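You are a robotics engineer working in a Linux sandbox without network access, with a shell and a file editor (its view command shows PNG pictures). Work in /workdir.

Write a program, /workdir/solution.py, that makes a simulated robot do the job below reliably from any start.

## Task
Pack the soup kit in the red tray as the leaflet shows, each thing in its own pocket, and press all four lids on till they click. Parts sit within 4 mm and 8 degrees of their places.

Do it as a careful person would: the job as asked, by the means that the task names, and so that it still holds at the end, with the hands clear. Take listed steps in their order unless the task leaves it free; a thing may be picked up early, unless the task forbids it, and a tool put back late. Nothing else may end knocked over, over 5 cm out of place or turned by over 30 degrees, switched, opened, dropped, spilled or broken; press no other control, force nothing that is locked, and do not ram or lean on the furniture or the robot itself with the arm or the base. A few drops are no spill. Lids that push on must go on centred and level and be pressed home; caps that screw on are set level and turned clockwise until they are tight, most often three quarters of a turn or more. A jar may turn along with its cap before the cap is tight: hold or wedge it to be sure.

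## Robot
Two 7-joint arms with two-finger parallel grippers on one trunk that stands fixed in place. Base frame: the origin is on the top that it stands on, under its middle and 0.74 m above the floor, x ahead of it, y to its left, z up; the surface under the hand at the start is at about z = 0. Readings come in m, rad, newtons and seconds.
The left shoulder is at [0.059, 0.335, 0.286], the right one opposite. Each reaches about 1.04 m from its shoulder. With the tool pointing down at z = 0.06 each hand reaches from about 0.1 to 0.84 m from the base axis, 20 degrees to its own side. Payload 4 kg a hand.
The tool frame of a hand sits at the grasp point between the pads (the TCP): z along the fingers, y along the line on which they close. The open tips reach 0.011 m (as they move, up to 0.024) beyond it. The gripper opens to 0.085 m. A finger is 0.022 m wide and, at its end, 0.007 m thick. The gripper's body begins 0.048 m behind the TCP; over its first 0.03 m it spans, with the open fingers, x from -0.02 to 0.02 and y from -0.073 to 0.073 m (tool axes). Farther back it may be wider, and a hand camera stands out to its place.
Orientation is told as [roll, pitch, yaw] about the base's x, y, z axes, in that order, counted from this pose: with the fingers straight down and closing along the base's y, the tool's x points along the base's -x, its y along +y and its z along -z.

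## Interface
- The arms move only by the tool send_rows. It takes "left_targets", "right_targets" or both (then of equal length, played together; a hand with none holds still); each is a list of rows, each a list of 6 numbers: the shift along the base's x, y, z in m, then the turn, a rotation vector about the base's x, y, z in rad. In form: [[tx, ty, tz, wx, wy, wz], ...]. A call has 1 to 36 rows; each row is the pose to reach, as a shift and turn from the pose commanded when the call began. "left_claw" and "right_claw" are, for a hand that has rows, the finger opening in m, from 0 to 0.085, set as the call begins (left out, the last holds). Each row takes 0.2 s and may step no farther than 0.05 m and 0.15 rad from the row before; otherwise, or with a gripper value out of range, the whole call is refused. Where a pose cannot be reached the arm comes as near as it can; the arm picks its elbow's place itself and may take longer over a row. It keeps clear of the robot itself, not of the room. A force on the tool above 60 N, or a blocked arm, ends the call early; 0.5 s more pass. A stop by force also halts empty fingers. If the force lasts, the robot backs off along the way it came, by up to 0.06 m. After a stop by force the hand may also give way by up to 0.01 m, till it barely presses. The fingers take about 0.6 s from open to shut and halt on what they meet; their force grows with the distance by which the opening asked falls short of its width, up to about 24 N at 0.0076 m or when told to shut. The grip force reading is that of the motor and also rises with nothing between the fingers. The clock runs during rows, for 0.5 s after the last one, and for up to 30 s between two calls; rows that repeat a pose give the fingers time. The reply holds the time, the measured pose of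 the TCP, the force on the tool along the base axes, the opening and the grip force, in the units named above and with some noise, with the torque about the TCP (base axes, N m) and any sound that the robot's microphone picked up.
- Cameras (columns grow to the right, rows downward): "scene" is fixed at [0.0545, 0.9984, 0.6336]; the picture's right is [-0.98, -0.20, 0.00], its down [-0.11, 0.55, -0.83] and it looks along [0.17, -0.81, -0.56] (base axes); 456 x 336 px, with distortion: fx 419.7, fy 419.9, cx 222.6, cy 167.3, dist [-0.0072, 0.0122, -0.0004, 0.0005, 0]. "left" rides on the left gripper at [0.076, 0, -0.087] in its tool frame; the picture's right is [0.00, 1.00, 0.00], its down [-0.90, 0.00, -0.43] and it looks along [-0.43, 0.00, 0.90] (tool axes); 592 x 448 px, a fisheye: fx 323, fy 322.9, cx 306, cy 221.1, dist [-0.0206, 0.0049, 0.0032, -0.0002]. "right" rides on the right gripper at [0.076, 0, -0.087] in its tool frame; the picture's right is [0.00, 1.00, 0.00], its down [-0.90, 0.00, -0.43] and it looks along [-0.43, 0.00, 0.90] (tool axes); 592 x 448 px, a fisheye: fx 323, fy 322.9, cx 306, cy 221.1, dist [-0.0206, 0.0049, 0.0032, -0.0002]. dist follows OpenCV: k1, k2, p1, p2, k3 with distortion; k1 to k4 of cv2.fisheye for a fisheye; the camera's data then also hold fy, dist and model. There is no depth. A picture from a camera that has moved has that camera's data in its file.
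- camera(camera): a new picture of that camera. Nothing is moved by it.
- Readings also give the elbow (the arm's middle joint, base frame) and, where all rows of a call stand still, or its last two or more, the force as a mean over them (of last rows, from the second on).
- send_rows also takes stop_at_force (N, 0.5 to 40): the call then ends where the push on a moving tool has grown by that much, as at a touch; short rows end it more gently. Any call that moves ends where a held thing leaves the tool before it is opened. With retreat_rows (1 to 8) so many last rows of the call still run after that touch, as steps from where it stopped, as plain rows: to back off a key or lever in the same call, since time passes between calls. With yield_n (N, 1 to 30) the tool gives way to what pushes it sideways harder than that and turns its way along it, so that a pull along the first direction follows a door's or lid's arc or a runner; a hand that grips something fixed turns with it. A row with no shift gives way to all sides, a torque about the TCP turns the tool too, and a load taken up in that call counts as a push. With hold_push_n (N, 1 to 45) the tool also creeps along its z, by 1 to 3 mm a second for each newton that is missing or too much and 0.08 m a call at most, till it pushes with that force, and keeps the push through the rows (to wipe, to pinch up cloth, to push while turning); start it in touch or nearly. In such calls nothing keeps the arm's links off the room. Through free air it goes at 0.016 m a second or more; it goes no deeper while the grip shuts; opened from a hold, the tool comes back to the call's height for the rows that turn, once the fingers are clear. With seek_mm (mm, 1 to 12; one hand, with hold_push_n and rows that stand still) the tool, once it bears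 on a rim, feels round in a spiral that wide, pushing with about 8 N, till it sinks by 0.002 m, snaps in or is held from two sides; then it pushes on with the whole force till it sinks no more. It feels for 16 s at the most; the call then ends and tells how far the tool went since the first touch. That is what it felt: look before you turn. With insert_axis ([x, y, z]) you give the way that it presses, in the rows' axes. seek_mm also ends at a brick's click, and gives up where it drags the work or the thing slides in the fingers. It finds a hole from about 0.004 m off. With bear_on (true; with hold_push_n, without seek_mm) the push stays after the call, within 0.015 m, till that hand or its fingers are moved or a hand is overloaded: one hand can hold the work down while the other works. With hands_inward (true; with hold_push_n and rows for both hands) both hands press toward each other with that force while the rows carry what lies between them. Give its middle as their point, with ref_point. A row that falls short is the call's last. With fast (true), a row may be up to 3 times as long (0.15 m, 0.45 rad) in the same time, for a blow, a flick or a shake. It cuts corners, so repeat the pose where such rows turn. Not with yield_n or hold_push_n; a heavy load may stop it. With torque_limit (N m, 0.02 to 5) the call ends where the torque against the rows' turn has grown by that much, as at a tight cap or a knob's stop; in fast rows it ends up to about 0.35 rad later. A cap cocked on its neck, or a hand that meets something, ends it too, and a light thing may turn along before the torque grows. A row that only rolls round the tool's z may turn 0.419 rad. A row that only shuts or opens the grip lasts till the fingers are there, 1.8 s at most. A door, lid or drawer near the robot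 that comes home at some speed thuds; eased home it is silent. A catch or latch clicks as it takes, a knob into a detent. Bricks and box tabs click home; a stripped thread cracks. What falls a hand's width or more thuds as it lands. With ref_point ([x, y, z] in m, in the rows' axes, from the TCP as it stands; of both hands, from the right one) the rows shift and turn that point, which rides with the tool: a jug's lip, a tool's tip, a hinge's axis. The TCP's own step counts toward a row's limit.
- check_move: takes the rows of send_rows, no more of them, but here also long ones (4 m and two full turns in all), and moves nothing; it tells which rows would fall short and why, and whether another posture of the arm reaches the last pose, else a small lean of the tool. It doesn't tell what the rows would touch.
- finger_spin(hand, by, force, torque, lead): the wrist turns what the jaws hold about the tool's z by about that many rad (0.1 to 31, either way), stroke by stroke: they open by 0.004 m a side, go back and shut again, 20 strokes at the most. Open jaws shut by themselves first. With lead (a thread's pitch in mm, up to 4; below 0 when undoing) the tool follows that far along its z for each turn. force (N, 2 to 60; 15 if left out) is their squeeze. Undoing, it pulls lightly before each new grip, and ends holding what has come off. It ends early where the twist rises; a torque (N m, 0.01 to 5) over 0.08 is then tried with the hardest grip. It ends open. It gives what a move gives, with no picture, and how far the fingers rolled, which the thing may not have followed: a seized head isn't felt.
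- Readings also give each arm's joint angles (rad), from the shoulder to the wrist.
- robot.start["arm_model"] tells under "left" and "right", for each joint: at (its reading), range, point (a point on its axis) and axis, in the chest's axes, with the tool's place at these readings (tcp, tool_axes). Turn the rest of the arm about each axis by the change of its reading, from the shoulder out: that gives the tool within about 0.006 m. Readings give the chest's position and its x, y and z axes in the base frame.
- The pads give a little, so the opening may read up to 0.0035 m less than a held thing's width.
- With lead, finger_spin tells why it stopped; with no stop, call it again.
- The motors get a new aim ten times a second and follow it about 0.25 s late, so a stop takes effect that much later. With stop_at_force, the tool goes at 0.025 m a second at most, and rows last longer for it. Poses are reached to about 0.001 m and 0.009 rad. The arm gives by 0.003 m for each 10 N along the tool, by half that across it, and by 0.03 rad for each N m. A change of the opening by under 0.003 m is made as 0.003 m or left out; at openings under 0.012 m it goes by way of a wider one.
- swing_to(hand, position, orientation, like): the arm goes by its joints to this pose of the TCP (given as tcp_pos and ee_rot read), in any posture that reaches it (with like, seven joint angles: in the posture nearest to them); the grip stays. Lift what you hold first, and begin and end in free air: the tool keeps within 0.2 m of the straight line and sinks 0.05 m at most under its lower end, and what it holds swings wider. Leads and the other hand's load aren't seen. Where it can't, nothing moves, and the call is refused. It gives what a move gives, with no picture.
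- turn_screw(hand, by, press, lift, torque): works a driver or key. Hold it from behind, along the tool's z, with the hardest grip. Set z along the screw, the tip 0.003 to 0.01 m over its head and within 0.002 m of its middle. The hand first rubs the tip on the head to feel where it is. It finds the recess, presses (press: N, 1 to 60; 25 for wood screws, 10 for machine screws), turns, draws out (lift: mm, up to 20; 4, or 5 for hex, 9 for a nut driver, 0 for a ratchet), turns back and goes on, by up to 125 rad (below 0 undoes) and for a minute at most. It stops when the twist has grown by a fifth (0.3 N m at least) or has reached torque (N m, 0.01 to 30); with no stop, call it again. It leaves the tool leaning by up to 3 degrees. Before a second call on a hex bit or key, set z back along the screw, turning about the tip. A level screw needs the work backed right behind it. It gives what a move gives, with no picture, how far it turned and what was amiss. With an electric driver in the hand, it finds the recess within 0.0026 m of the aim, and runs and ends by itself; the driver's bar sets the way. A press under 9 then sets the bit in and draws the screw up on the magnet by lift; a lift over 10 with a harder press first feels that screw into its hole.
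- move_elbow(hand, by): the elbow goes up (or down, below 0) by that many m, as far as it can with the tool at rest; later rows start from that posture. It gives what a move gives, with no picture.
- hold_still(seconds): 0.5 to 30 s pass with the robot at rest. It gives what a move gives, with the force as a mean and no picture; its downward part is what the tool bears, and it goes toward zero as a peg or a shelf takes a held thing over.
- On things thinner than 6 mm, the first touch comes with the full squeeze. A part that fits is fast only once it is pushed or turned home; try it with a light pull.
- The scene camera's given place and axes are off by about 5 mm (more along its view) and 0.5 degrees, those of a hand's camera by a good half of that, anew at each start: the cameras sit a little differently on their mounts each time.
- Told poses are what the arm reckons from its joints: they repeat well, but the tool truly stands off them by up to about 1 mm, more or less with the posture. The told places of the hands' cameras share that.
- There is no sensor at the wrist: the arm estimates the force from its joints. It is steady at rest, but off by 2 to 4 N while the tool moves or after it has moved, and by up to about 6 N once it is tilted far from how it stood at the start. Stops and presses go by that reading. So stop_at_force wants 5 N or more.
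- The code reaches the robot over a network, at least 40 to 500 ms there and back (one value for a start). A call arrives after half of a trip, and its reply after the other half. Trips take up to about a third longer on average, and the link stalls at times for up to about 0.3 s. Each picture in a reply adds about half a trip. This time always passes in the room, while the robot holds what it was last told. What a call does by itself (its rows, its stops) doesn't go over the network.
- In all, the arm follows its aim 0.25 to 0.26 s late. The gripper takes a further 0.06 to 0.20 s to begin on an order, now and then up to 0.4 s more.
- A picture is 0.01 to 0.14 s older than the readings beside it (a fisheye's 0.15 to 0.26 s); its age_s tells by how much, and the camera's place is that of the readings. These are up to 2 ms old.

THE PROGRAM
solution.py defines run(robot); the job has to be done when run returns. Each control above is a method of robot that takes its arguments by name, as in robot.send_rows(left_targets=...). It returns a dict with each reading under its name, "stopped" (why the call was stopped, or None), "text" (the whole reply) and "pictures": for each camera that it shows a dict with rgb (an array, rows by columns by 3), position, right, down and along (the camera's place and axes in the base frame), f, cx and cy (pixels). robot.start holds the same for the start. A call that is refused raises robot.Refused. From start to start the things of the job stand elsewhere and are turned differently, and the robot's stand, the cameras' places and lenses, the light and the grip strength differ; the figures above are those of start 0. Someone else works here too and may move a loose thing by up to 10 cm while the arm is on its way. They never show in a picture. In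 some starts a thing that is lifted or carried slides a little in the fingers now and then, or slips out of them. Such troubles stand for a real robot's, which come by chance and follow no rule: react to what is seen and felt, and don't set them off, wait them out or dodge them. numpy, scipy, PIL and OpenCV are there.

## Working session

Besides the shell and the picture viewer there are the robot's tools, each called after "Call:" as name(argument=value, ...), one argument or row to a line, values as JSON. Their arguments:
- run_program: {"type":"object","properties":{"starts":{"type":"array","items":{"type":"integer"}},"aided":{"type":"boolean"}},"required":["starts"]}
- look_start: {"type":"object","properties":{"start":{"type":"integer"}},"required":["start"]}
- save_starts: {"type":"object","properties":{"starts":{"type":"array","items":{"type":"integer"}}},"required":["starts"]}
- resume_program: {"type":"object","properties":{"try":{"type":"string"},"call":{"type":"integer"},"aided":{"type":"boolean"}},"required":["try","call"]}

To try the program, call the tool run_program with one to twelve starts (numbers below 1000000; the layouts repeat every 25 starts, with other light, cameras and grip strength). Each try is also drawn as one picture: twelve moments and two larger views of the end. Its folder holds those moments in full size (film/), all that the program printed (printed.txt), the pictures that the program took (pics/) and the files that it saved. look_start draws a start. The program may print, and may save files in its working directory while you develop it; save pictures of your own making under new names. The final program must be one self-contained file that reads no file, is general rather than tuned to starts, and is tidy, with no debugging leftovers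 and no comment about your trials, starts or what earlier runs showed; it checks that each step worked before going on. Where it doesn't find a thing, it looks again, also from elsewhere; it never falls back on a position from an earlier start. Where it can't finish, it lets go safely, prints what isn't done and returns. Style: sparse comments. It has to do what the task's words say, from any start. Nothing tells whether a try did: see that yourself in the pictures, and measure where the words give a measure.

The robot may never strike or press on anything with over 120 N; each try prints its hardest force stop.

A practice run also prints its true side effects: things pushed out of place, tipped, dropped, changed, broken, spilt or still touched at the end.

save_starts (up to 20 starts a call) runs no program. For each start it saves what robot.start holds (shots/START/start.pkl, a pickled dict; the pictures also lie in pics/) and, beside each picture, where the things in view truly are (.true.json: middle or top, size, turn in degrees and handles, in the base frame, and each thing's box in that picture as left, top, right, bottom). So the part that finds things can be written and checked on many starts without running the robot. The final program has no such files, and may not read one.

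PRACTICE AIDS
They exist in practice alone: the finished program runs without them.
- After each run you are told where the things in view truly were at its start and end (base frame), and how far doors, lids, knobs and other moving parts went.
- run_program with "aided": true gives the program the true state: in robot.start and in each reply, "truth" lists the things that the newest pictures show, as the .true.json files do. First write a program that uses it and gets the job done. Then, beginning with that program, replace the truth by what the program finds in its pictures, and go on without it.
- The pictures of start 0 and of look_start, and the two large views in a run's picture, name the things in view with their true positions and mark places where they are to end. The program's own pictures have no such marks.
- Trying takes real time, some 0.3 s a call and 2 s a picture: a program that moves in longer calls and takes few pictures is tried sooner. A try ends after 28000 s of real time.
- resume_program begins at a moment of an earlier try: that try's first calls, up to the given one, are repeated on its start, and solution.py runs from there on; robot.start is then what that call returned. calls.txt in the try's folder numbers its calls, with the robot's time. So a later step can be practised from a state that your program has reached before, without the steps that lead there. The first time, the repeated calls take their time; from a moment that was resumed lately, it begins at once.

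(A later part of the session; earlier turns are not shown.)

```bash
cd /workdir; ls; wc -l src/*; cat src/a_base.py src/b_hand.py
```

```text
pics
runs
shots
solution.py
src
start0
tmp
  292 src/a_base.py
  124 src/b_hand.py
  143 src/c_things.py
  249 src/d_world.py
  186 src/e_plan.py
  418 src/f_job.py
 1412 total
"""Packs the soup kit into the red tray in the leaflet's order and presses the four lids on."""
from dataclasses import dataclass, replace
from functools import lru_cache

import cv2
import numpy as np
from scipy.ndimage import binary_fill_holes, distance_transform_edt, map_coordinates, maximum_filter
from scipy.optimize import least_squares
from scipy.spatial.transform import Rotation

PI = np.pi
UP = np.array([0.0, 0.0, 1.0])
DOWN_TOOL = np.diag([-1.0, 1.0, -1.0])


def turn(vector):
    return Rotation.from_rotvec(vector).as_matrix()


def yawed(angle):
    return turn(np.multiply.outer(angle, UP))


def pitched(angle):
    return turn(np.multiply.outer(angle, [0.0, 1.0, 0.0]))


def tool_axes(yaw, pitch=0.0):
    return yawed(yaw) @ pitched(pitch) @ DOWN_TOOL


def dot(a, b):
    return np.einsum("...i,...i", a, b)


def length(v):
    return np.sqrt(dot(v, v))


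def unit(v):
    return v / (length(v)[..., None] + 1e-12)


def wrap(angle, period=2 * PI):
    return (angle + period / 2) % period - period / 2


def heading(axes):
    return np.arctan2(axes[..., 1, 0], axes[..., 0, 0])


def ring(count):
    a = np.arange(count) * 2 * PI / count
    return np.c_[np.cos(a), np.sin(a), np.zeros(count)]


# ---------------------------------------------------------------- the gripper

CAMERA_AT = np.array([0.076, 0.0, -0.087])


def tip_reach(opening):
    return min(0.024, np.sqrt(0.05715 ** 2 - (opening / 2 - 0.0049) ** 2) - 0.032)


def box_points(lo, hi, step):
    axes = [np.linspace(a, b, int(np.ceil((b - a) / step)) + 1) for a, b in zip(lo, hi)]
    p = np.stack(np.meshgrid(*axes), -1).reshape(-1, 3)
    return p[(np.isclose(p, lo) | np.isclose(p, hi)).any(1)]


@lru_cache(None)
def finger_parts(opening_mm):
    """Surface points of the fingers' parts, in the tool frame."""
    half, tip = opening_mm / 2000, tip_reach(opening_mm / 1000)

    def link(a, b):
        ends = np.linspace([0, *a], [0, *b], 7)
        return (ends[:, None] + box_points([-0.019, -0.006, -0.006], [0.019, 0.006, 0.006], 0.013)).reshape(-1, 3)

    parts = [box_points([-0.011, half, tip - 0.038], [0.011, half + 0.0075, tip], 0.0045),
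             box_points([-0.0075, half + 0.0075, tip - 0.042], [0.0075, half + 0.014, tip - 0.006], 0.004),
             link((half + 0.007, tip - 0.046), (0.013, -0.078)),
             link((half + 0.026, tip - 0.052), (0.060 + half * 0.15, tip - 0.099))]
    return parts + [p * [1, -1, 1] for p in parts]


@lru_cache(None)
def fingers(*openings):
    return np.vstack([part for opening in openings for part in finger_parts(round(opening * 1000))])


PALM = box_points([-0.02, -0.04, -0.095], [0.02, 0.04, -0.048], 0.014)
BODY = np.vstack([PALM,
                  box_points([-0.057, -0.026, -0.116], [-0.03, 0.026, -0.074], 0.014),
                  box_points([0.06, -0.022, -0.115], [0.1, 0.022, -0.078], 0.014),
                  box_points([0.04, -0.046, -0.162], [0.09, 0.046, -0.138], 0.024),
                  *[ring(16) * 0.042 - UP * z for z in np.arange(0.095, 0.36, 0.035)]])


# ---------------------------------------------------------------- pictures


MAT_COLOUR = np.array([85.0, 120.0, 96.0])
SLOPE_UNIT = 1 / 8192
OPPONENTS = np.array([[1 / 3, 1, 0.5], [1 / 3, -1, 0.5], [1 / 3, 0, -1]], np.float32)


def sample(image, uv):
    flat = uv.reshape(-1, 2).astype(np.float32)
    rows = np.resize(flat, (-(-len(flat) // 1024), 1024, 2))
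    out = cv2.remap(image, rows, None, cv2.INTER_LINEAR).reshape(-1, *image.shape[2:])
    return out[:len(flat)].reshape(uv.shape[:-1] + image.shape[2:]).astype(np.float32)


def tones(rgb):
    """Brightness, red against green and yellow against blue, on a log scale."""
    return np.log(rgb + 25) @ OPPONENTS


class View:
    """A hand camera's picture, white-balanced on the mat, with the fingers masked out."""

    def __init__(self, picture, hand):
        self.hand, self.tcp, self.tool = hand, hand.pos, hand.axes
        self.told_pos = np.array(picture["position"], float)
        self.told_axes = Rotation.from_matrix([picture[k] for k in ("right", "down", "along")]).as_matrix()
        self.focal = np.array([picture["f"], picture["fy"]])
        self.centre = np.array([picture["cx"], picture["cy"]])
        self.dist = np.r_[np.array(picture["dist"])[3::-1], 1.0]
        self.mount(hand.mount)

        rgb = cv2.GaussianBlur(picture["rgb"].astype(np.float32), (0, 0), 0.8)
        r, g, b = np.moveaxis(rgb, 2, 0)
        mat = rgb[(g > 1.3 * r) & (g > 1.12 * b) & (b > 0.85 * r) & (g > 45)]
        if len(mat) > 15000:
            hand.gain = MAT_COLOUR / np.median(mat, 0)
        rgb *= hand.gain
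        self.rgb = cv2.convertScaleAbs(rgb)
        soft = cv2.GaussianBlur(rgb, (0, 0), 0.6) @ OPPONENTS * np.float32([1, 2.5, 2.5])
        light = cv2.GaussianBlur(soft[..., 0], (0, 0), 8)[..., None] + 25
        self.slope = [np.int16(cv2.Sobel(soft, cv2.CV_32F, *d, scale=1 / 8) / light / SLOPE_UNIT) for d in ((1, 0), (0, 1))]

        hidden = np.zeros(rgb.shape[:2], np.uint8)
        for part in finger_parts(round(hand.opening * 1000)) + [PALM]:
            uv = self.project(self.tcp + part @ self.tool.T)
            cv2.fillConvexPoly(hidden, cv2.convexHull(uv.astype(np.int32)), 1)
        v, u = np.indices(hidden.shape)
        hidden[np.hypot(u - self.centre[0], v - self.centre[1]) > 325] = 1
        hidden[[0, -1]] = hidden[:, [0, -1]] = 1
        self.free = 1 - cv2.dilate(hidden, np.ones((7, 7)))

    def mount(self, error):
        self.pos = self.told_pos + error[:3] @ self.told_axes
        self.axes = turn(error[3:6]) @ self.told_axes

    def project(self, points):
        q = (points - self.pos) @ self.axes.T
        r = np.sqrt(q[..., 0] ** 2 + q[..., 1] ** 2) + 1e-9
        angle = np.arctan2(r, q[..., 2])
        return q[..., :2] * (angle * np.polyval(self.dist, angle ** 2) / r)[..., None] * self.focal + self.centre

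    def across(self, points, tangents):
        """Pixels of edge points, and the edges' normals in the picture."""
        uv = self.project(points)
        t = unit(self.project(points + 0.0005 * tangents) - uv)
        return uv, np.stack([-t[..., 1], t[..., 0]], -1)

    def colours(self, points):
        uv = self.project(points)
        return sample(self.rgb, uv), sample(self.free, uv) > 0


def steepness(view, points):
    ray = view.pos - points
    return (ray[..., 2] ** 2 / dot(ray, ray)) ** 5 / ray[..., 2] ** 2


class Grid:
    """A level raster over the work area."""

    def __init__(self, lo, hi, step):
        self.lo, self.step = np.array(lo, float), step
        self.xy = np.stack(np.meshgrid(*[np.arange(a, b, step) for a, b in zip(lo, hi)], indexing="ij"), -1)

    def at(self, z):
        return np.dstack([self.xy, np.broadcast_to(z, self.xy.shape[:2])])

    def mosaic(self, views, z):
        """Mean colours at height z, steep near views counting most, and where any view reaches."""
        points = self.at(z)
        total, weight = np.zeros(points.shape), np.zeros(points.shape[:2])
        for view in views:
            rgb, free = view.colours(points)
            w = free * steepness(view, points)
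            total += rgb * w[..., None]
            weight += w
        return (total / (weight[..., None] + 1e-9)).astype(np.float32), weight > 0.1

    def patches(self, mask):
        count, labels = cv2.connectedComponents(mask.astype(np.uint8))
        return [self.xy[labels == k] for k in range(1, count)]


AREA = Grid((0.02, -0.45), (0.72, 0.85), 0.002)


def rectangle(xy):
    """Middle, heading of the short side, and (short, long) size of the smallest rectangle round points."""
    middle, size, degrees = cv2.minAreaRect((xy * 1000).astype(np.float32))
    yaw = np.radians(degrees) + (PI / 2 if size[0] > size[1] else 0)
    return np.array(middle) / 1000, wrap(yaw, PI), np.sort(size) / 1000


def opened(mask, size):
    return cv2.morphologyEx(mask.astype(np.uint8), cv2.MORPH_OPEN, cv2.getStructuringElement(cv2.MORPH_ELLIPSE, (size, size)))


def closed(mask, size):
    return cv2.morphologyEx(mask.astype(np.uint8), cv2.MORPH_CLOSE, cv2.getStructuringElement(cv2.MORPH_ELLIPSE, (size, size)))


# ---------------------------------------------------------------- the tray

MAT_TOP = 0.010
FLOOR, POCKET_TOP, RIM = MAT_TOP + 0.003, MAT_TOP + 0.011, MAT_TOP + 0.041
TRAY_HALF = np.array([0.085, 0.110])
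WALL = 0.002


def placed(local, pose):
    return local @ yawed(pose[2]).T + [pose[0], pose[1], 0.0]


def tray_outline(view, pose, span):
    """Finds the rim's outer edge near where pose puts it: (tray points, pixels, normals, share found)."""
    eye = (view.pos - [pose[0], pose[1], 0]) @ yawed(pose[2])
    local, tangents = [], []
    for out in ring(4).round():
        along = np.cross(UP, out)
        reach, extent = abs(out[:2]) @ TRAY_HALF, abs(along[:2]) @ TRAY_HALF - 0.008
        if eye @ out < reach - 0.02:  # a wall seen edge-on is too thin to measure
            local.append(out * reach + UP * RIM + np.linspace(-extent, extent, 50)[:, None] * along)
            tangents.append(np.tile(along, (50, 1)))
    local, tangents = np.vstack(local), np.vstack(tangents) @ yawed(pose[2]).T
    uv, normal = view.across(placed(local, pose), tangents)
    steps = np.arange(-span, span + 0.1, 0.25)
    line = uv[:, None] + steps[:, None] * normal[:, None]
    rgb = sample(view.rgb, line)
    profile = rgb @ [1, -1.6, 0]
    fall = profile[:, :-4] - profile[:, 4:]
    peak = fall.argmax(1)
    w = np.clip(fall - fall.max(1, keepdims=True) / 2, 0, None) * (abs(np.arange(fall.shape[1]) - peak[:, None]) < 12)
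    offset = w @ steps[2:-2] / (w.sum(1) + 1e-9)
    free = sample(view.free, line).all(1)
    found = free & (rgb[:, 0, 0] > rgb[:, 0, 1] + 6) & (profile[:, -1] < np.minimum(profile[:, 0] - 35, -30))
    return local[found], (uv + offset[:, None] * normal)[found], normal[found], found.sum() / max(free.sum(), 40)


def fit_tray(views, pose, calibrate=False):
    """Refines the tray's pose, and with calibrate the mount of the views' camera. None if it isn't there."""
    hand = views[0].hand
    start = np.r_[pose, hand.mount]
    x, free = start.copy(), len(start) if calibrate else 3

    def misses(head):
        full = np.r_[head, x[free:]]
        out = [(full - start)[:3] * 60, full[3:9] * 100, full[9:] * 10]
        for view, (local, uv, normal, _) in zip(views, outlines):
            if calibrate:
                view.mount(full[3:])
            out.append(((view.project(placed(local, full[:3])) - uv) * normal).sum(1) + full[9])
        return np.concatenate(out)

    for span in (22, 12, 6, 5):
        outlines = [tray_outline(view, x[:3], span) for view in views]
        x[:free] = least_squares(misses, x[:free], loss="soft_l1", f_scale=0.3, x_scale=0.001).x
    if max(o[3] for o in outlines) < 0.5 or np.median(abs(misses(x[:free])[10:])) > 0.6:
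        return None
    hand.mount = x[3:]
    return x[:3]


def find_tray(views):
    rgb, seen = AREA.mosaic(views, RIM - 0.015)
    best, pose = 0.82, None
    for xy in AREA.patches(opened(binary_fill_holes(closed(seen & (rgb[..., 0] > 1.9 * rgb[..., 1]), 5)), 9)):
        middle, yaw, size = rectangle(xy)
        filled = len(xy) * AREA.step ** 2 / size.prod()
        if (abs(size - 2 * TRAY_HALF) < 0.035).all() and filled > best:
            best, pose = filled, np.r_[middle, yaw]
    return pose
# ---------------------------------------------------------------- the arms

SHOULDER = np.array([0.06, 0.33, 0.2858])
UPPER_ARM, FOREARM, WRIST = 0.4208, 0.3143, 0.3095
JOINT_LOW = np.array([-3.05, -2.19, -3.05, 0.04, -3.05, -2.04, -3.05])
JOINT_HIGH = np.array([3.05, 2.19, 3.05, 2.53, 3.05, 2.04, 3.05])


class Trouble(Exception):
    """A step did not go as planned."""


class Hand:
    def __init__(self, robot, name):
        self.robot, self.name, self.side = robot, name, 1 if name == "left" else -1
        self.shoulder = SHOULDER * [1, self.side, 1]
        self.mount, self.gain = np.zeros(7), np.ones(3)
        self.clicked = False
        self.read(robot.start)

    def read(self, reply):
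        keys = "tcp_pos", "ee_rot", "force", "joint angles", "opening", "finger_force"
        self.pos, rpy, self.force, self.joints, self.opening, self.pinch = (np.array(reply[f"{self.name}_{key}"]) for key in keys)
        self.axes = Rotation.from_euler("xyz", rpy).as_matrix() @ DOWN_TOOL
        self.clicked |= "snap" in reply["text"]
        return reply

    def posture(self, pos, axes):
        """Joint angles with the elbow up."""
        wrist = pos - WRIST * axes[:, 2] - self.shoulder
        azimuth = np.arctan2(wrist[1], wrist[0])
        bend = np.arccos(np.clip((wrist @ wrist - UPPER_ARM ** 2 - FOREARM ** 2) / (2 * UPPER_ARM * FOREARM), -1, 1))
        lean = (np.arctan2(np.hypot(*wrist[:2]), wrist[2])
                - np.arctan2(FOREARM * np.sin(bend), UPPER_ARM + FOREARM * np.cos(bend)))
        a, b, c = Rotation.from_matrix((yawed(azimuth) @ pitched(lean + bend)).T @ axes @ yawed(PI)).as_euler("ZYZ")
        if abs(a) > PI / 2:
            a, b, c = wrap(a + PI), -b, wrap(c + PI)
        return np.array([-self.side * azimuth, lean, 0, bend, self.side * a, b, self.side * c])

    def slack(self, pos, axes):
        """How far the joints stay from their limits, the wrist from lying straight and the arm from the other one."""
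        joints = self.posture(pos, axes)
        reach, other = (pos - WRIST * axes[:, 2] - self.shoulder)[:2], self.shoulder[:2] * [0, -2]
        apart = length(other - reach * np.clip(other @ reach / (reach @ reach), 0, 1))
        return min(np.min(joints - JOINT_LOW), np.min(JOINT_HIGH - joints), joints[5] - 0.2, 4 * (apart - 0.105))

    def way(self, start, end, step, turn_step=0.11):
        """Poses from start to end, turning the way round that the wrist's range allows."""
        ends = []
        for pos, axes in (start, end):
            side = np.cross(-UP, axes[:, 2])
            lean = unit(side) * np.arctan2(length(side), -axes[2, 2])
            joints = self.posture(pos, axes)
            rough = -self.side * (joints[0] + joints[6]) - PI
            ends.append(np.r_[pos, lean, rough + wrap(heading(turn(-lean) @ axes @ DOWN_TOOL) - rough)])
        d = ends[1] - ends[0]
        x = np.linspace(*ends, int(2 + max(length(d[:3]) / step, (length(d[3:6]) + abs(d[6])) / turn_step)))[1:]
        return x[:, :3], turn(x[:, 3:6]) @ yawed(x[:, 6]) @ DOWN_TOOL

    def send(self, rows, claw=None, **options):
        """Plays rows and tells whether a touch ended them."""
        options[f"{self.name}_targets"] = rows.tolist()
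        if claw is not None:
            options[f"{self.name}_claw"] = float(claw)
        stopped = self.read(self.robot.send_rows(**options))["stopped"]
        if stopped and rows.any() and "as much as was asked" not in stopped:
            raise Trouble(stopped)
        return bool(stopped)

    def move(self, pos, axes=None, step=0.025, **options):
        places, turns = self.way((self.pos, self.axes), (pos, self.axes if axes is None else axes), step)
        for k in range(0, len(places), 24):
            rows = np.c_[places[k:k + 24] - self.pos, Rotation.from_matrix(turns[k:k + 24] @ self.axes.T).as_rotvec()]
            if self.send(np.vstack([rows, rows[-1]]), **options):
                return False
        return True

    def slide(self, pos):
        shifts = np.linspace(0, pos - self.pos, 12)
        self.send(np.c_[shifts, 0 * shifts])

    def settle(self, pos, axes, tolerance=0.0005):
        for _ in range(6):
            if length((self.pos - pos) * [1, 1, 0.4]) < tolerance and abs(heading(self.axes @ axes.T)) < 0.005:
                break
            self.move(pos, axes, step=0.005)

    def lower(self, pos, axes, step=0.002):
        """Feels its way to pos and tells whether it got there. A stop only counts when it repeats."""
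        for attempt in range(6):
            before = self.pos
            if self.move(pos, axes, step, stop_at_force=6) or attempt and length(self.pos - before) < 0.001:
                break
        return self.pos[2] - pos[2] < 0.0015

    def pause(self):
        self.send(np.zeros((1, 6)))

    def grip(self, opening):
        self.send(np.zeros((5, 6)), claw=opening)

    def clasp(self, force, narrowest):
        """Shuts by the smallest steps that the gripper makes, till the pads press with this force."""
        for step in (0.0022, 0.0026, 0.0028, 0.0028):
            self.grip(self.opening - step)
            readings = [self.pinch]
            for _ in range(2):
                self.pause()
                readings.append(self.pinch)
            if np.mean(readings) > force or self.opening < narrowest:
                break

    def swing(self, pos, axes):
        orientation = Rotation.from_matrix(axes @ DOWN_TOOL).as_euler("xyz").tolist()
        self.read(self.robot.swing_to(hand=self.name, position=pos.tolist(), orientation=orientation,
                                      like=self.posture(pos, axes).tolist()))

    def raise_elbow(self):
        if abs(self.joints[2]) > 0.3:
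            self.read(self.robot.move_elbow(hand=self.name, by=0.2))

    def look(self):
        self.pause()
        return View(self.robot.camera(camera=self.name)["pictures"][self.name], self)
```

```bash
cd /workdir; cat src/c_things.py
```

```text
# ---------------------------------------------------------------- the things


@dataclass(eq=False)
class Kind:
    """Half sizes, the inset of rounded edges and the depths past the middle that the fingertips may reach are in mm.

    Colours are tones of the top's middle, the top's rim and the rest.
    """
    name: str
    form: str
    half: tuple
    middle: tuple = None
    rim: tuple = None
    rest: tuple = None
    depths: tuple = (5, 3.5)
    taper: float = 1.0
    soft: bool = False
    inset: float = 0.0

    def __post_init__(self):
        self.half = np.array(self.half) / 1000
        self.width = 2 * self.half[1]
        corners = np.array([[1, 1, 0], [-1, 1, 0], [-1, -1, 0], [1, -1, 0]]) if self.form == "box" else ring(28)
        top = (corners + UP) * self.half
        foot = top * [self.taper, self.taper, -1]
        onward = np.roll(top, -1, 0) - top
        side = unit(np.cross(top - foot, -onward))
        up = np.tile(UP, (len(top), 1))
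        level = 1 if self.form != "box" else 7 if self.width < 0.1 else 30
        lines = [(top, onward, up, side, level), (foot, onward * self.taper, -up, side, level),
                 (foot, top - foot, side, np.roll(side, 1, 0), int(self.half[2] / 0.003))]
        edges = [(start + run * (k + 0.5) / count, unit(run), a, b)
                 for start, run, a, b, count in lines for k in range(count)]
        self.points, self.tangents, self.face_a, self.face_b = map(np.vstack, zip(*edges))
        self.corners = np.vstack([top, foot])
        self.visible = self.points * (1 - self.inset / 1000 / self.half)
        patches = [(top * [0.45, 0.45, 0.9], up, self.middle), (top * [0.95, 0.95, 1], up, self.rim),
                   ((top + foot + onward) / 2, side, self.rest), (foot * [0.5, 0.5, 1], -up, self.rest)]
        self.patches = [patch for patch in patches if patch[2]]


CREAM, FRIED = (5.25, 0.04, 0.1), (5.07, 0.26, 0.66)
BLACK_BALL = Kind("black ball", "ball", (14, 14, 13), (4.5, 0.01, 0.04))
WHITE_BALL = Kind("white ball", "ball", (14.2, 14.2, 13), CREAM)
LIME = Kind("lime", "ball", (13.3, 13.3, 13), (4.62, -0.32, 0.52))
EGG = Kind("egg", "ball", (11.6, 11.6, 11.5), (4.59, 0.28, 0.37))
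TOFU = Kind("tofu", "box", (15, 15, 12), FRIED, rest=FRIED, depths=(2, -1, -4), soft=True, inset=1.1)
DUMPLING = Kind("dumpling", "round", (15, 15, 14), (5.15, 0.12, 0.2), (5.0, 0.08, 0.5), (5.0, 0.1, 0.58),
                depths=(5, 2, -1), taper=0.86, soft=True)
WHITE_POT = Kind("white pot", "round", (20.5, 20.5, 13), (4.64, 0.79, 0.58), (5.15, 0.03, 0.03), depths=(3, 0, -3), taper=0.85)
YELLOW_POT = Kind("yellow pot", "round", (20.5, 20.5, 13), (4.62, 0.34, 0.57), (4.88, 0.13, 0.6), depths=(3, 0, -3), taper=0.85)
BLUE_POT = Kind("blue pot", "round", (20.5, 20.5, 13), CREAM, (4.87, -0.22, -0.3), depths=(3, 0, -3), taper=0.85)
POT_LID = Kind("pot lid", "round", (23, 23, 4.5), depths=(2.8, 1.5, 0))
HANDLE = Kind("tray lid", "box", (35, 11, 10.5), (5.3, 0, 0), depths=(6.5,), inset=1.1)
LEAFLET = Kind("leaflet", "box", (150, 210, 1))
MAT = Kind("mat", "box", (158, 358.5, 0.1))


@dataclass(eq=False)
class Thing:
    kind: Kind
    pos: np.ndarray
    axes: np.ndarray
    score: float = 0.0

    @property
    def tilt(self):
        return np.arccos(np.clip(self.axes[2, 2], -1, 1))


def outline(kind, pos, axes, eye):
    """Edge points, tangents and weights of a thing at many poses, as seen from the eye."""
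    if kind.form == "ball":
        ray = unit(pos - eye)[:, None]
        a = unit(np.cross(ray, [0.6, 0.8, 0.0]))
        b = np.cross(ray, a)
        c, s = ring(40).T[:2, :, None]
        return pos[:, None] + kind.half[0] * (a * c + b * s), b * c - a * s, np.ones((len(pos), 40))
    to_eye = (eye - pos)[:, None] @ axes - kind.points
    a, b = (dot(to_eye, face) > 0 for face in (kind.face_a, kind.face_b))
    crease = dot(kind.face_a, kind.face_b) < 0.8
    weight = (a != b) + 0.6 * ((a == b) & crease & (a | (kind is POT_LID)))
    turned = axes.transpose(0, 2, 1)
    return pos[:, None] + kind.visible @ turned, kind.tangents @ turned, weight


def edge_match(kind, pos, axes, views):
    """How well the pictures' edges follow the outline, from 0 to 1, for many poses."""
    total, count = np.zeros(len(pos)), 1e-6
    for view in views:
        points, tangents, weight = outline(kind, pos, axes, view.pos)
        used = weight > 0
        uv, normal = view.across(points[used], tangents[used])
        du, dv = (sample(slope, uv) * SLOPE_UNIT for slope in view.slope)
        across = length(du * normal[:, :1] + dv * normal[:, 1:])
        along = length(dv * normal[:, :1] - du * normal[:, 1:])
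        strength = np.zeros(weight.shape)
        strength[used] = (across - along) / (across + (0.015 if kind in (POT_LID, WHITE_BALL) else 0.03))
        weight[used] *= sample(view.free, uv)
        total, count = total + (strength * weight).sum(1), count + weight.sum(1)
    return total / np.maximum(count, 15 * len(views))


def fit(thing, views, spread, frame=np.eye(3), rest=None, rounds=9):
    """Searches round the thing's pose; spread is in mm and degrees along the frame's axes."""
    random = np.random.default_rng(0)
    sigma = np.array(spread) * np.repeat([0.001, PI / 180], 3)
    mean, cov = np.zeros(6), np.diag(sigma ** 2)

    def poses(x):
        pos, axes = thing.pos + x[:, :3] @ frame.T, turn(x[:, 3:] @ frame.T) @ thing.axes
        if rest:
            pos[:, 2] = rest(thing.kind, pos, axes) + x[:, 2]
        return pos, axes

    for _ in range(rounds):
        x = random.multivariate_normal(mean, cov, 24 * np.count_nonzero(sigma) + 8)
        x[0] = mean
        score = edge_match(thing.kind, *poses(x), views) - 0.002 * ((x / (sigma + 1e-6)) ** 2).sum(1)
        best = x[np.argsort(-score)[:len(x) // 8]]
        mean, cov = best.mean(0), 0.25 * cov + 0.9 * np.cov(best.T)
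    pos, axes = poses(mean[None])
    return Thing(thing.kind, pos[0], axes[0], edge_match(thing.kind, pos, axes, views)[0])


def colour_miss(thing, views, over=np.max):
    """How far the colours seen are from the kind's own, from 0 to 1."""
    kind, misses = thing.kind, []
    for points, normals, colour in kind.patches:
        seen = []
        for view in views:
            if kind.form == "ball":
                at, facing = thing.pos + ring(8) * kind.half * 0.55, True
            else:
                at = thing.pos + points @ thing.axes.T
                facing = normals @ thing.axes.T @ unit(view.pos - thing.pos) > 0.35
            rgb, free = view.colours(at)
            seen += list(tones(rgb[free & facing]))
        if len(seen) > 3:
            square = (((np.array(seen) - colour) / [0.45, 0.13, 0.16]) ** 2).sum(1)
            misses.append(np.median(square / (square + 6)))
    return over(misses) if misses else 0.3 * bool(kind.patches)
```

```bash
cd /workdir; cat src/d_world.py
```

```text
# ---------------------------------------------------------------- the table

POCKETS = [(WHITE_POT, 48, 74), (YELLOW_POT, 48, 16), (BLUE_POT, 48, -42),
           (POT_LID, 48, 74), (POT_LID, 48, 16), (POT_LID, 48, -42),
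           (WHITE_BALL, -60, 84), (WHITE_BALL, -60, 42), (WHITE_BALL, -60, 0),
           (BLACK_BALL, -18, 84), (BLACK_BALL, -18, 42), (BLACK_BALL, -18, 0),
           (TOFU, -58, -84), (TOFU, -58, -42), (DUMPLING, -12, -84), (DUMPLING, -12, -42),
           (LIME, 31, -86), (EGG, 65, -86), (HANDLE, 0, 0)]
SEAT_HEIGHT = {POT_LID: 0.024, HANDLE: 0.052}
COVER_HALF = np.array([0.112, 0.087, 0.0055])
POSTS = [(0.06, 0.33), (0.06, -0.33), (0.0, 0.0)]


def block(points, centre, axes, half, rounded=False):
    """Signed distance to a box, or to a cylinder round the box's z."""
    q = abs((points - centre) @ axes) - half
    if rounded:
        q = np.stack([np.hypot(q[..., 0] + half[0], q[..., 1] + half[1]) - half[0], q[..., 2]], -1)
    return length(np.maximum(q, 0)) + np.minimum(q.max(-1), 0)


def distance_to(thing, points):
    if thing.kind.form == "ball":
        return length(points - thing.pos) - thing.kind.half[0]
    return block(points, thing.pos, thing.axes, thing.kind.half, thing.kind.form == "round")


def depth_in(xy, middle, yaw, half):
    """How far points lie inside a rectangle."""
    return (half - abs((xy[..., :2] - middle) @ yawed(yaw)[:2, :2])).min(-1)


def find_mat(views):
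    """Middle, heading and half size of the green mat."""
    rgb, seen = AREA.mosaic(views, MAT_TOP)
    _, red, yellow = np.moveaxis(tones(rgb), -1, 0)
    green = AREA.at(MAT_TOP)[opened(closed(seen & (red < -0.12) & (yellow > -0.2), 3), 19) > 0][::7]
    if len(green) < 500:
        raise Trouble("the mat is not in sight")
    frames = yawed(np.radians(np.arange(-90, 90, 0.5)))
    low, high = np.percentile(green @ frames, [0.2, 99.8], axis=1)
    k = abs((high - low) / 2 - MAT.half).sum(1).argmin()
    mat = fit(Thing(MAT, frames[k] @ (low[k] + high[k]) / 2, frames[k]), views[::2], (3, 3, 0, 0, 0, 0.5))
    return mat.pos[:2], heading(mat.axes), MAT.half[:2]


class World:
    """What is known of the table: mat, tray, leaflet, cloth, the loose things and the packed ones."""

    def __init__(self, views, tray, packed):
        self.loose, self.strays, self.packed = [], [], packed
        self.set_tray(tray)
        self.mat = find_mat(views)
        self.leaflet = self.find_leaflet(views)

        rgb, seen = AREA.mosaic(views, 0.03)
        points = AREA.at(0.0)
        heap = seen & (tones(rgb)[..., 1] > 0.3) & (self.in_tray(points) < -0.03) & (self.to_leaflet(points) > 0.03)
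        heap = opened(closed(heap, 5), 25) | closed(heap, 5) & cv2.dilate(opened(heap, 25), np.ones((21, 21)))
        self.cloth = (distance_transform_edt(1 - heap) - distance_transform_edt(heap)).astype(np.float32) * AREA.step

    def set_tray(self, pose):
        self.tray = pose
        self.seats = [Thing(kind, placed(np.array([x / 1000, y / 1000, FLOOR + SEAT_HEIGHT.get(kind, kind.half[2])]), pose),
                            yawed(pose[2] + PI / 2)) for kind, x, y in POCKETS]

    def find_leaflet(self, views):
        middle, yaw, half = self.mat
        lean = pitched(-PI / 3)
        x, y, turned = (a.ravel() for a in np.meshgrid(np.arange(0, 0.035, 0.003), np.arange(-0.1, 0.1, 0.002),
                                                       yaw + np.array([-0.04, -0.02, 0, 0.02, 0.04])))
        axes = yawed(turned) @ lean
        pos = placed(np.c_[half[0] + x, y, 0 * x], [*middle, yaw]) + axes[:, :, 0] * LEAFLET.half[0] + UP * 0.003
        best = edge_match(LEAFLET, pos, axes, views[::2]).argmax()
        return Thing(LEAFLET, pos[best], axes[best])

    def to_leaflet(self, points):
        depth = 0.08
        sheet = self.leaflet
        return block(points, sheet.pos - depth * sheet.axes[:, 2], sheet.axes, LEAFLET.half + [0, 0.002, depth])

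    def to_fixtures(self, points):
        cloth = map_coordinates(self.cloth, np.moveaxis(points[..., :2] - AREA.lo, -1, 0) / AREA.step, order=1, mode="nearest")
        z = points[..., 2]
        posts = [length(points[..., :2] - xy) - 0.05 for xy in POSTS]
        return np.min([self.to_leaflet(points), np.maximum(cloth + 0.25 * (z - 0.03), z - 0.13), *posts], 0)

    def in_tray(self, points):
        return depth_in(points, self.tray[:2], self.tray[2], TRAY_HALF)

    def ground(self, points, margin=0.0, floor=FLOOR):
        z = np.where(self.in_tray(points) > 0, floor, MAT_TOP * (depth_in(points, *self.mat) > -margin))
        for handle in self.of(HANDLE):
            on_top = depth_in(points, handle.pos[:2], heading(handle.axes), COVER_HALF[:2]) > -margin
            z = np.where(on_top, handle.pos[2] - HANDLE.half[2], z)
        return z

    def rest(self, kind, pos, axes):
        """Heights at which things at these places and turns lie on the ground."""
        if kind.form == "ball":
            return self.ground(pos, 0.005) + kind.half[2]
        if kind is HANDLE:
            return MAT_TOP + 2 * COVER_HALF[2] + kind.half[2]
        points = kind.points @ np.swapaxes(axes, -1, -2)
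        return (self.ground(pos[..., None, :] + points, -0.001) - points[..., 2]).max(-1)

    def of(self, kind):
        return [thing for thing in self.loose if thing.kind is kind]

    def covered(self):
        return any(self.in_tray(handle.pos) > -0.085 and handle.pos[2] > 0.04 for handle in self.of(HANDLE))

    def things(self):
        return self.loose + self.strays + [self.seats[index] for index in self.packed]

    def height_of(self, points):
        return np.min(points[:, 2] - self.ground(points, 0.003, POCKET_TOP))

    def room_round(self, points, without=None):
        """Least distance of points from the tray's walls and from the things."""
        low = points[points[:, 2] < 0.085]
        if not len(low):
            return 0.03
        middle = low[low[:, 2].argmin()]
        depth = self.in_tray(low)
        wall = np.maximum(depth - WALL if self.in_tray(middle) > 0 else -depth, low[:, 2] - RIM)
        near = [thing for thing in self.things() if thing is not without and length(thing.pos - middle) < 0.14]
        return min([wall.min()] + [distance_to(thing, low).min() for thing in near])

    def free_spots(self, near):
        """A few clear places on the mat, the handiest first."""
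        points = AREA.at(MAT_TOP + 0.01)[::5, ::5].reshape(-1, 3)
        gaps = [depth_in(points, *self.mat) + 0.01, -self.in_tray(points), self.to_fixtures(points) - 0.04]
        gaps += [distance_to(thing, points) for thing in self.loose if thing is not near]
        gaps += [0.01 - depth_in(points, handle.pos[:2], heading(handle.axes), COVER_HALF[:2]) for handle in self.of(HANDLE)]
        reach = np.array([length(points[:, :2] - SHOULDER[:2] * [1, side]) for side in (1, -1)])
        cost = (length(points - near.pos) + length(points[:, :2] - self.tray[:2]) + abs(points[:, 0] - 0.36)
                - 25 * np.minimum(np.min(gaps, 0), 0.05) + (abs(reach - 0.48).min(0) > 0.19))
        spots = []
        for _ in range(3):
            spots.append(points[cost.argmin()])
            cost[length(points - spots[-1]) < 0.05] = np.inf
        return spots

    def best_views(self, views, pos, count=4):
        """The nearest and steepest views with a clear sight of a place."""
        def worth(view):
            sight = np.linspace(pos, view.pos, 24)[3:]
            in_view = view.colours(pos + ring(8) * 0.024)[1].mean() - 0.7
            return in_view * unit(view.pos - pos)[2] ** 2 / length(view.pos - pos) * (self.to_fixtures(sight).min() > 0.01)

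        return [view for view in sorted(views, key=worth, reverse=True)[:count] if worth(view) > 0]

    def spots(self, views, grid, height, shapes):
        """Places where the views show one of the level outlines at this height, the clearest first."""
        points = grid.at(cv2.blur(self.ground(grid.at(0.0)), (7, 7)) + height)
        total, weight = 0j, 0.1
        for view in views:
            rgb, free = view.colours(points)
            dx, dy = np.gradient(tones(rgb), axis=(0, 1))
            doubled = dot(dx + 1j * dy, dx + 1j * dy)
            w = cv2.erode(free.astype(np.float32), None) * steepness(view, points)
            total, weight = total + w * doubled / (abs(doubled) + 0.02 ** 2), weight + w
        scores = []
        for kind, yaw in shapes:
            patch = Grid((-0.04, -0.04), (0.041, 0.041), grid.step).at(0.0)
            distance = block(patch, 0, yawed(yaw), kind.half + UP, kind.form != "box")
            dx, dy = np.gradient(distance)
            kernel = np.exp(-(distance / 0.002) ** 2 + 2j * np.arctan2(dy, dx))
            scores.append(sum(cv2.filter2D(part(total / weight), -1, part(kernel) / abs(kernel).sum())
                              for part in (np.real, np.imag)))
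        score = np.max(scores, 0)
        peaks = (score == maximum_filter(score, 15)) & (score > 0.36) & (self.to_fixtures(points) > 0.005)
        order = np.argsort(-score[peaks])
        return points[peaks][order], np.argmax(scores, 0)[peaks][order]

    def find_handle(self, views, grid):
        shapes = [(HANDLE, yaw) for yaw in np.arange(-8, 8) * PI / 16]
        guesses = [self.judge(Thing(HANDLE, spot, yawed(shapes[k][1])), self.best_views(views, spot), (3, 3, 0, 0, 0, 4))
                   for spot, k in zip(*self.spots(views, grid, 0.03, shapes))
                   if self.in_tray(spot) < -0.04 and self.best_views(views, spot)]
        return [handle for handle in sorted(guesses, key=by_score)[-1:] if handle.score > 0.3]

    def judge(self, thing, views, spread, resting=True, doubt=0.0):
        thing = fit(thing, views, spread, rest=resting and self.rest)
        thing.score -= 0.6 * colour_miss(thing, views) + doubt
        return thing

    def identify(self, kind, spot, views):
        """The best pose of this kind of thing near a spot: flat, leaning on an edge, or on its side."""
        def posed(axes):
            return Thing(kind, np.r_[spot[:2], self.rest(kind, spot, axes)], axes)

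        rough = [colour_miss(posed(axes), views, np.min) for axes in [np.eye(3), pitched(PI)][:1 + kind.soft]]
        if min(rough) > 0.5:
            return Thing(kind, spot, np.eye(3), -1)
        spin = 12 * (kind.form == "box")
        starts = yawed(np.arange(4) * PI / 8) if spin else [np.eye(3)]
        best = max((self.judge(posed(axes), views, (3, 3, 0, 0, 0, spin)) for axes in starts), key=by_score)
        if self.in_tray(spot) > 0:
            lean = 10 * (kind.form != "ball")
            raised = [replace(posed(axes), pos=best.pos + 0.007 * UP) for axes in starts]
            best = max([best] + [self.judge(thing, views, (3, 3, 5, lean, lean, spin), False, 0.03) for thing in raised], key=by_score)
            best.score -= 0.3 * (kind is POT_LID)  # an empty pocket looks much like a clear lid
        if kind.form == "ball":
            return best
        rim = ring(24) * (length(kind.corners[0, :2]) + 0.004)
        heights = self.ground(best.pos + rim)
        others = []
        if np.ptp(heights) > 0.005:
            lean = turn(0.4 * unit(np.cross((heights - heights.mean()) @ rim, UP)))
            others += [self.judge(posed(lean @ axes), views, (3, 3, 2.5, 7, 7, spin)) for axes in starts]
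            others.append(self.judge(best, views, (2, 2, 6, 0, 0, 0)))
        if kind.soft and best.score < 0.5:
            others += [self.judge(posed(yawed(a) @ pitched(PI / 2)), views, (3, 3, 0, 0, 0, 15)) for a in np.arange(8) * PI / 4]
            others.append(self.judge(posed(pitched(PI) @ best.axes), views, (3, 3, 0, 0, 0, spin)))
        return max([best] + [replace(thing, score=thing.score - 0.02 - 0.08 * (thing.tilt > 3)) for thing in others], key=by_score)

    def detect(self, views, grid, kinds):
        """The things that the views show in the grid, at most as many as are listed in kinds."""
        spots = []
        for spot in np.vstack([self.spots(views, grid, height, [(kind, 0) for kind in pair])[0]
                               for height, pair in ((0.024, (DUMPLING, BLUE_POT)), (0.011, (LIME, POT_LID)))]):
            if all(length(spot[:2] - other[:2]) > 0.006 for other, _ in spots):
                spots.append((spot, self.best_views(views, spot)))
        found, kinds = [], list(kinds)

        def free(pos):
            return all(distance_to(thing, pos) > 0.007 for thing in found + self.things())

        # A filling can pass for a white ball and any round thing for a lid, so these come last.
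        for group in ([k for k in dict.fromkeys(kinds) if k not in (WHITE_BALL, POT_LID)], [WHITE_BALL], [POT_LID]):
            guesses = [self.identify(kind, spot, near) for spot, near in spots if near and free(spot)
                       for kind in group if kind in kinds]
            for thing in sorted(guesses, key=by_score, reverse=True):
                if thing.kind in kinds and thing.score > 0.25 and free(thing.pos):
                    kinds.remove(thing.kind)
                    found.append(thing)
        return found

    def note_strays(self, view, pos):
        """Looks round a place for things that someone has put there since the survey."""
        self.strays = []
        kinds = [thing.kind for thing in self.loose if thing.kind not in SEAT_HEIGHT]
        self.strays = [thing for thing in self.detect([view], Grid(pos[:2] - 0.08, pos[:2] + 0.08, 0.002), kinds) if thing.score > 0.4]


def by_score(thing):
    return thing.score
```

```bash
cd /workdir; cat src/e_plan.py
```

```text
# ---------------------------------------------------------------- planning

CARRY = 0.062
SPINS = np.arange(24) * PI / 12


@dataclass(eq=False)
class Grasp:
    """How a thing is held: its middle in the tool frame, and the tool's axes in its own frame."""
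    hand: Hand
    kind: Kind
    offset: np.ndarray
    axes: np.ndarray

    def tool(self, pos, frame):
        axes = frame @ self.axes
        return pos - axes @ self.offset, axes

    def points(self):
        """Corners of the held thing in the tool frame."""
        if self.kind is HANDLE:
            return self.offset + (box_points(-COVER_HALF, COVER_HALF, 0.06) - 0.016 * UP) @ self.axes
        return self.offset + self.kind.corners @ self.axes


def angle_between(a, b):
    return np.arccos(np.clip((np.einsum("...ij,...ij", a, b) - 1) / 2, -1, 1))


def slant(axes):
    return np.arccos(np.clip(-axes[..., 2, 2], -1, 1))


def held_width(kind):
    return kind.width - 0.0025 * kind.soft


def spread(kind, tight):
    return kind.width + (0.012 if not tight or kind is HANDLE else 0.004 if kind.form == "round" and not kind.soft else 0.003)


def alike(thing):
    """All the frames of a thing that can't be told from its own."""
    kind = thing.kind
    if kind.form != "box":
        return yawed(np.arctan2(thing.axes[1, 2], thing.axes[0, 2]) * (thing.tilt > 0.01)) @ pitched(thing.tilt) @ yawed(SPINS)
    frames = thing.axes @ yawed(SPINS[::12 if kind is HANDLE else 6])
    return np.vstack([frames, frames @ pitched(PI)]) if kind is TOFU else frames


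def pose_cost(world, hand, pos, axes, finger_points, without=None):
    """Zero for an easy pose, more as the joints or the room get tight, infinite if it can't be taken."""
    tips = pos + finger_points @ axes.T
    if world.height_of(tips) < 0.001:
        return np.inf
    slack = hand.slack(pos, axes)
    gap = world.room_round(tips, without)
    inside = world.in_tray(tips[tips[:, 2].argmin()]) > 0
    if slack < 0.04 or gap < (0.0003 if inside else -0.003):
        return np.inf
    body = pos + BODY @ axes.T
    room = min(world.height_of(body), world.room_round(body), world.to_fixtures(np.vstack([tips[::3], body])).min())
    if room < 0.004:
        return np.inf
    wanted = 0.003 if inside else 0.006
    return 6 * max(0.2 - slack, 0) + 800 * max(wanted - gap, 0) + 1500 * max(0.001 - gap, 0) + 150 * max(0.025 - room, 0)


def cheapest(options, rate, bound=np.inf):
    """The (cost, option) with the least sum of its own first entry and its rating, or (inf, None)."""
    best = np.inf, None
    for option in sorted(options, key=lambda option: option[0]):
        if option[0] >= min(best[0], bound):
            break
        cost = option[0] + rate(*option[1:])
        if cost < min(best[0], bound):
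            best = cost, option[1:]
    return best


def seat_options(world, index):
    """(cost, middle, frame) of the ways to hold a thing as it is let go in its pocket."""
    seat = world.seats[index]
    kind = seat.kind
    if kind.form == "ball":
        inward = unit(np.sign(np.r_[world.tray[:2] - seat.pos[:2], 0]))
        # Where the fingers find no room beside it, a ball is let go just over its pocket.
        return [(600 * shift + 200 * rise, seat.pos + shift * inward + rise * UP, frame)
                for rise in (0, 0.026) for shift in (0, 0.001, 0.002) for frame in yawed(SPINS)]
    frames = [frame for frame in alike(seat) if frame[2, 2] > 0]
    options = [(0, seat.pos, frame) for frame in frames]
    if kind is TOFU:  # rolled away from a wall, the outer finger clears it
        for roll in (0.24, -0.24, 0.32, -0.32):
            for frame in frames @ turn([roll, 0, 0]):
                rise = kind.half[0] * np.sin(abs(roll))
                options.append((4 * abs(roll), seat.pos + kind.half[2] * (frame[:, 2] - UP) + rise * UP, frame))
    return options


def spare_options(world, thing):
    """Ways to set a thing down on the mat; one that stands on its head is first laid on its side."""
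    kind = thing.kind
    frames = yawed(SPINS)
    if kind is DUMPLING and thing.tilt > 2.2:
        frames = np.vstack([frames @ pitched(PI / 2), frames @ pitched(-PI / 2)])
    height = MAT_TOP - np.min(kind.corners @ frames[0][2])
    return [(0.5 * rank, np.r_[spot[:2], height], frame) for rank, spot in enumerate(world.free_spots(thing)) for frame in frames]


def plan_put(world, grasp, options, like, without=None, bound=np.inf):
    """(cost, (TCP, axes)) of the best way to let go, lifted as far as the fingertips need."""
    kind = grasp.kind
    points = fingers(held_width(kind), spread(kind, True))
    lowest = 0.0 if kind in SEAT_HEIGHT else 0.001
    poses = []
    for cost, middle, frame in options:
        pos, axes = grasp.tool(middle, frame)
        floor = POCKET_TOP if world.in_tray(middle) > 0 else MAT_TOP
        lift = max(lowest, floor + 0.0012 - pos[2] - np.min(points @ axes[2]))
        if lift < 0.006:
            cost += 200 * (lift - lowest) + 3 * slant(axes) ** 2 + 0.25 * angle_between(axes, like)
            poses.append((cost, pos + lift * UP, axes))
    return cheapest(poses, lambda pos, axes: pose_cost(world, grasp.hand, pos, axes, points, without), bound)


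def plan_transfer(world, hands, thing, options, pitches, failed):
    """(cost, grasp, TCP and axes for the pick) of the best way to take a thing to one of the options."""
    kind, frames = thing.kind, alike(thing)
    points = fingers(held_width(kind), spread(kind, world.in_tray(thing.pos) > 0))
    styles = [(2 * rank + 0.7 * k + 0.04 * side ** 2 * (1 + 2 * kind.soft) + 0.001 * abs(pitch), hand, depth, side, pitch)
              for rank, hand in zip((0, 0.25), hands) for k, depth in enumerate(kind.depths)
              for side in (0, 3, -3, 6, -6) for pitch in pitches]
    best = np.inf, None, None
    for prior, hand, depth, side, pitch in sorted(styles, key=lambda style: style[0]):
        offset = np.array([side / 1000, 0, tip_reach(held_width(kind)) - depth / 1000])
        grasp = Grasp(hand, kind, offset, tool_axes(0, np.radians(pitch)))
        places, turns = grasp.tool(thing.pos, frames)
        costs = prior + 5 * slant(turns) ** 2 + 3 * abs(turns[:, 2, 1]) + 0.25 * angle_between(turns, hand.axes)
        costs += sum(1.5 * (angle_between(turns, axes) < 0.4) for who, axes in failed if who is hand)
        picks = [pick for pick in zip(costs, places, turns) if slant(pick[2]) < 0.96]
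        cost, pick = cheapest(picks, lambda pos, axes: pose_cost(world, hand, pos, axes, points, thing), best[0])
        if pick:
            cost += plan_put(world, grasp, options, pick[1], thing, best[0] - cost)[0]
            if cost < best[0]:
                best = cost, grasp, pick
    return best


def plan_look(world, hand, target, toward, like, load):
    """A pose whose camera sees the target from near the given direction, with the tool turned like the given one."""
    points = np.vstack([fingers(float(hand.opening)), load])
    yaws = yawed(heading(like @ DOWN_TOOL) + SPINS)
    options = []
    for pitch in (0,) if len(load) else (0, 0.3, -0.3, 0.6, -0.6):
        for axes in yaws @ tool_axes(0, pitch):
            bottom = np.min(np.vstack([points, BODY]) @ axes[2]) - CAMERA_AT @ axes[2]
            for off in (0, 0.2, 0.42):
                back = axes @ [np.sin(off), 0, -np.cos(off)]
                for more in (0, 0.05):
                    distance = max(0.17, (CARRY - bottom - target[2]) / back[2]) + more
                    cost = 6 * length(back - toward) + abs(pitch) + 0.8 * angle_between(axes, like) + 20 * more
                    options.append((cost, target + distance * back - axes @ CAMERA_AT, axes))
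    pose = cheapest(options, lambda pos, axes: pose_cost(world, hand, pos, axes, points))[1]
    if pose is None:
        raise Trouble("no place to look from")
    return pose


def plan_route(world, hand, pos, axes, load):
    """Poses that lead up, across and down: straight, or turning in the free lane down the table's middle."""
    points = np.vstack([fingers(float(hand.opening))[::4], load])

    def ways_out(pos, axes):
        top = np.r_[pos[:2], max(pos[2], CARRY - np.min(np.vstack([points, BODY]) @ axes[2]))]
        lane = np.r_[np.clip(pos[0], 0.33, 0.40), top[1:]]
        home = np.r_[lane[0], hand.side * max(hand.side * pos[1], -0.18), top[2]]
        return [[(p, axes) for p in way] for way in ([top], [top, lane], [top, home])]

    def rate(route):
        legs = [hand.way(a, b, 0.04, 0.3) for a, b in zip(route, route[1:])]
        costs = [min(pose_cost(world, hand, *pose, points), 50) for leg in legs for pose in zip(*leg)]
        return max(costs[:-1], default=0)

    routes = [out + back[::-1] for out in ways_out(hand.pos, hand.axes) for back in ways_out(pos, axes)]
    options = [(0.1 * len(route) + 2 * length(np.diff([p for p, _ in route], axis=0)).sum(), route) for route in routes]
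    return cheapest(options, rate)[1][0] + [(pos, axes)]
```

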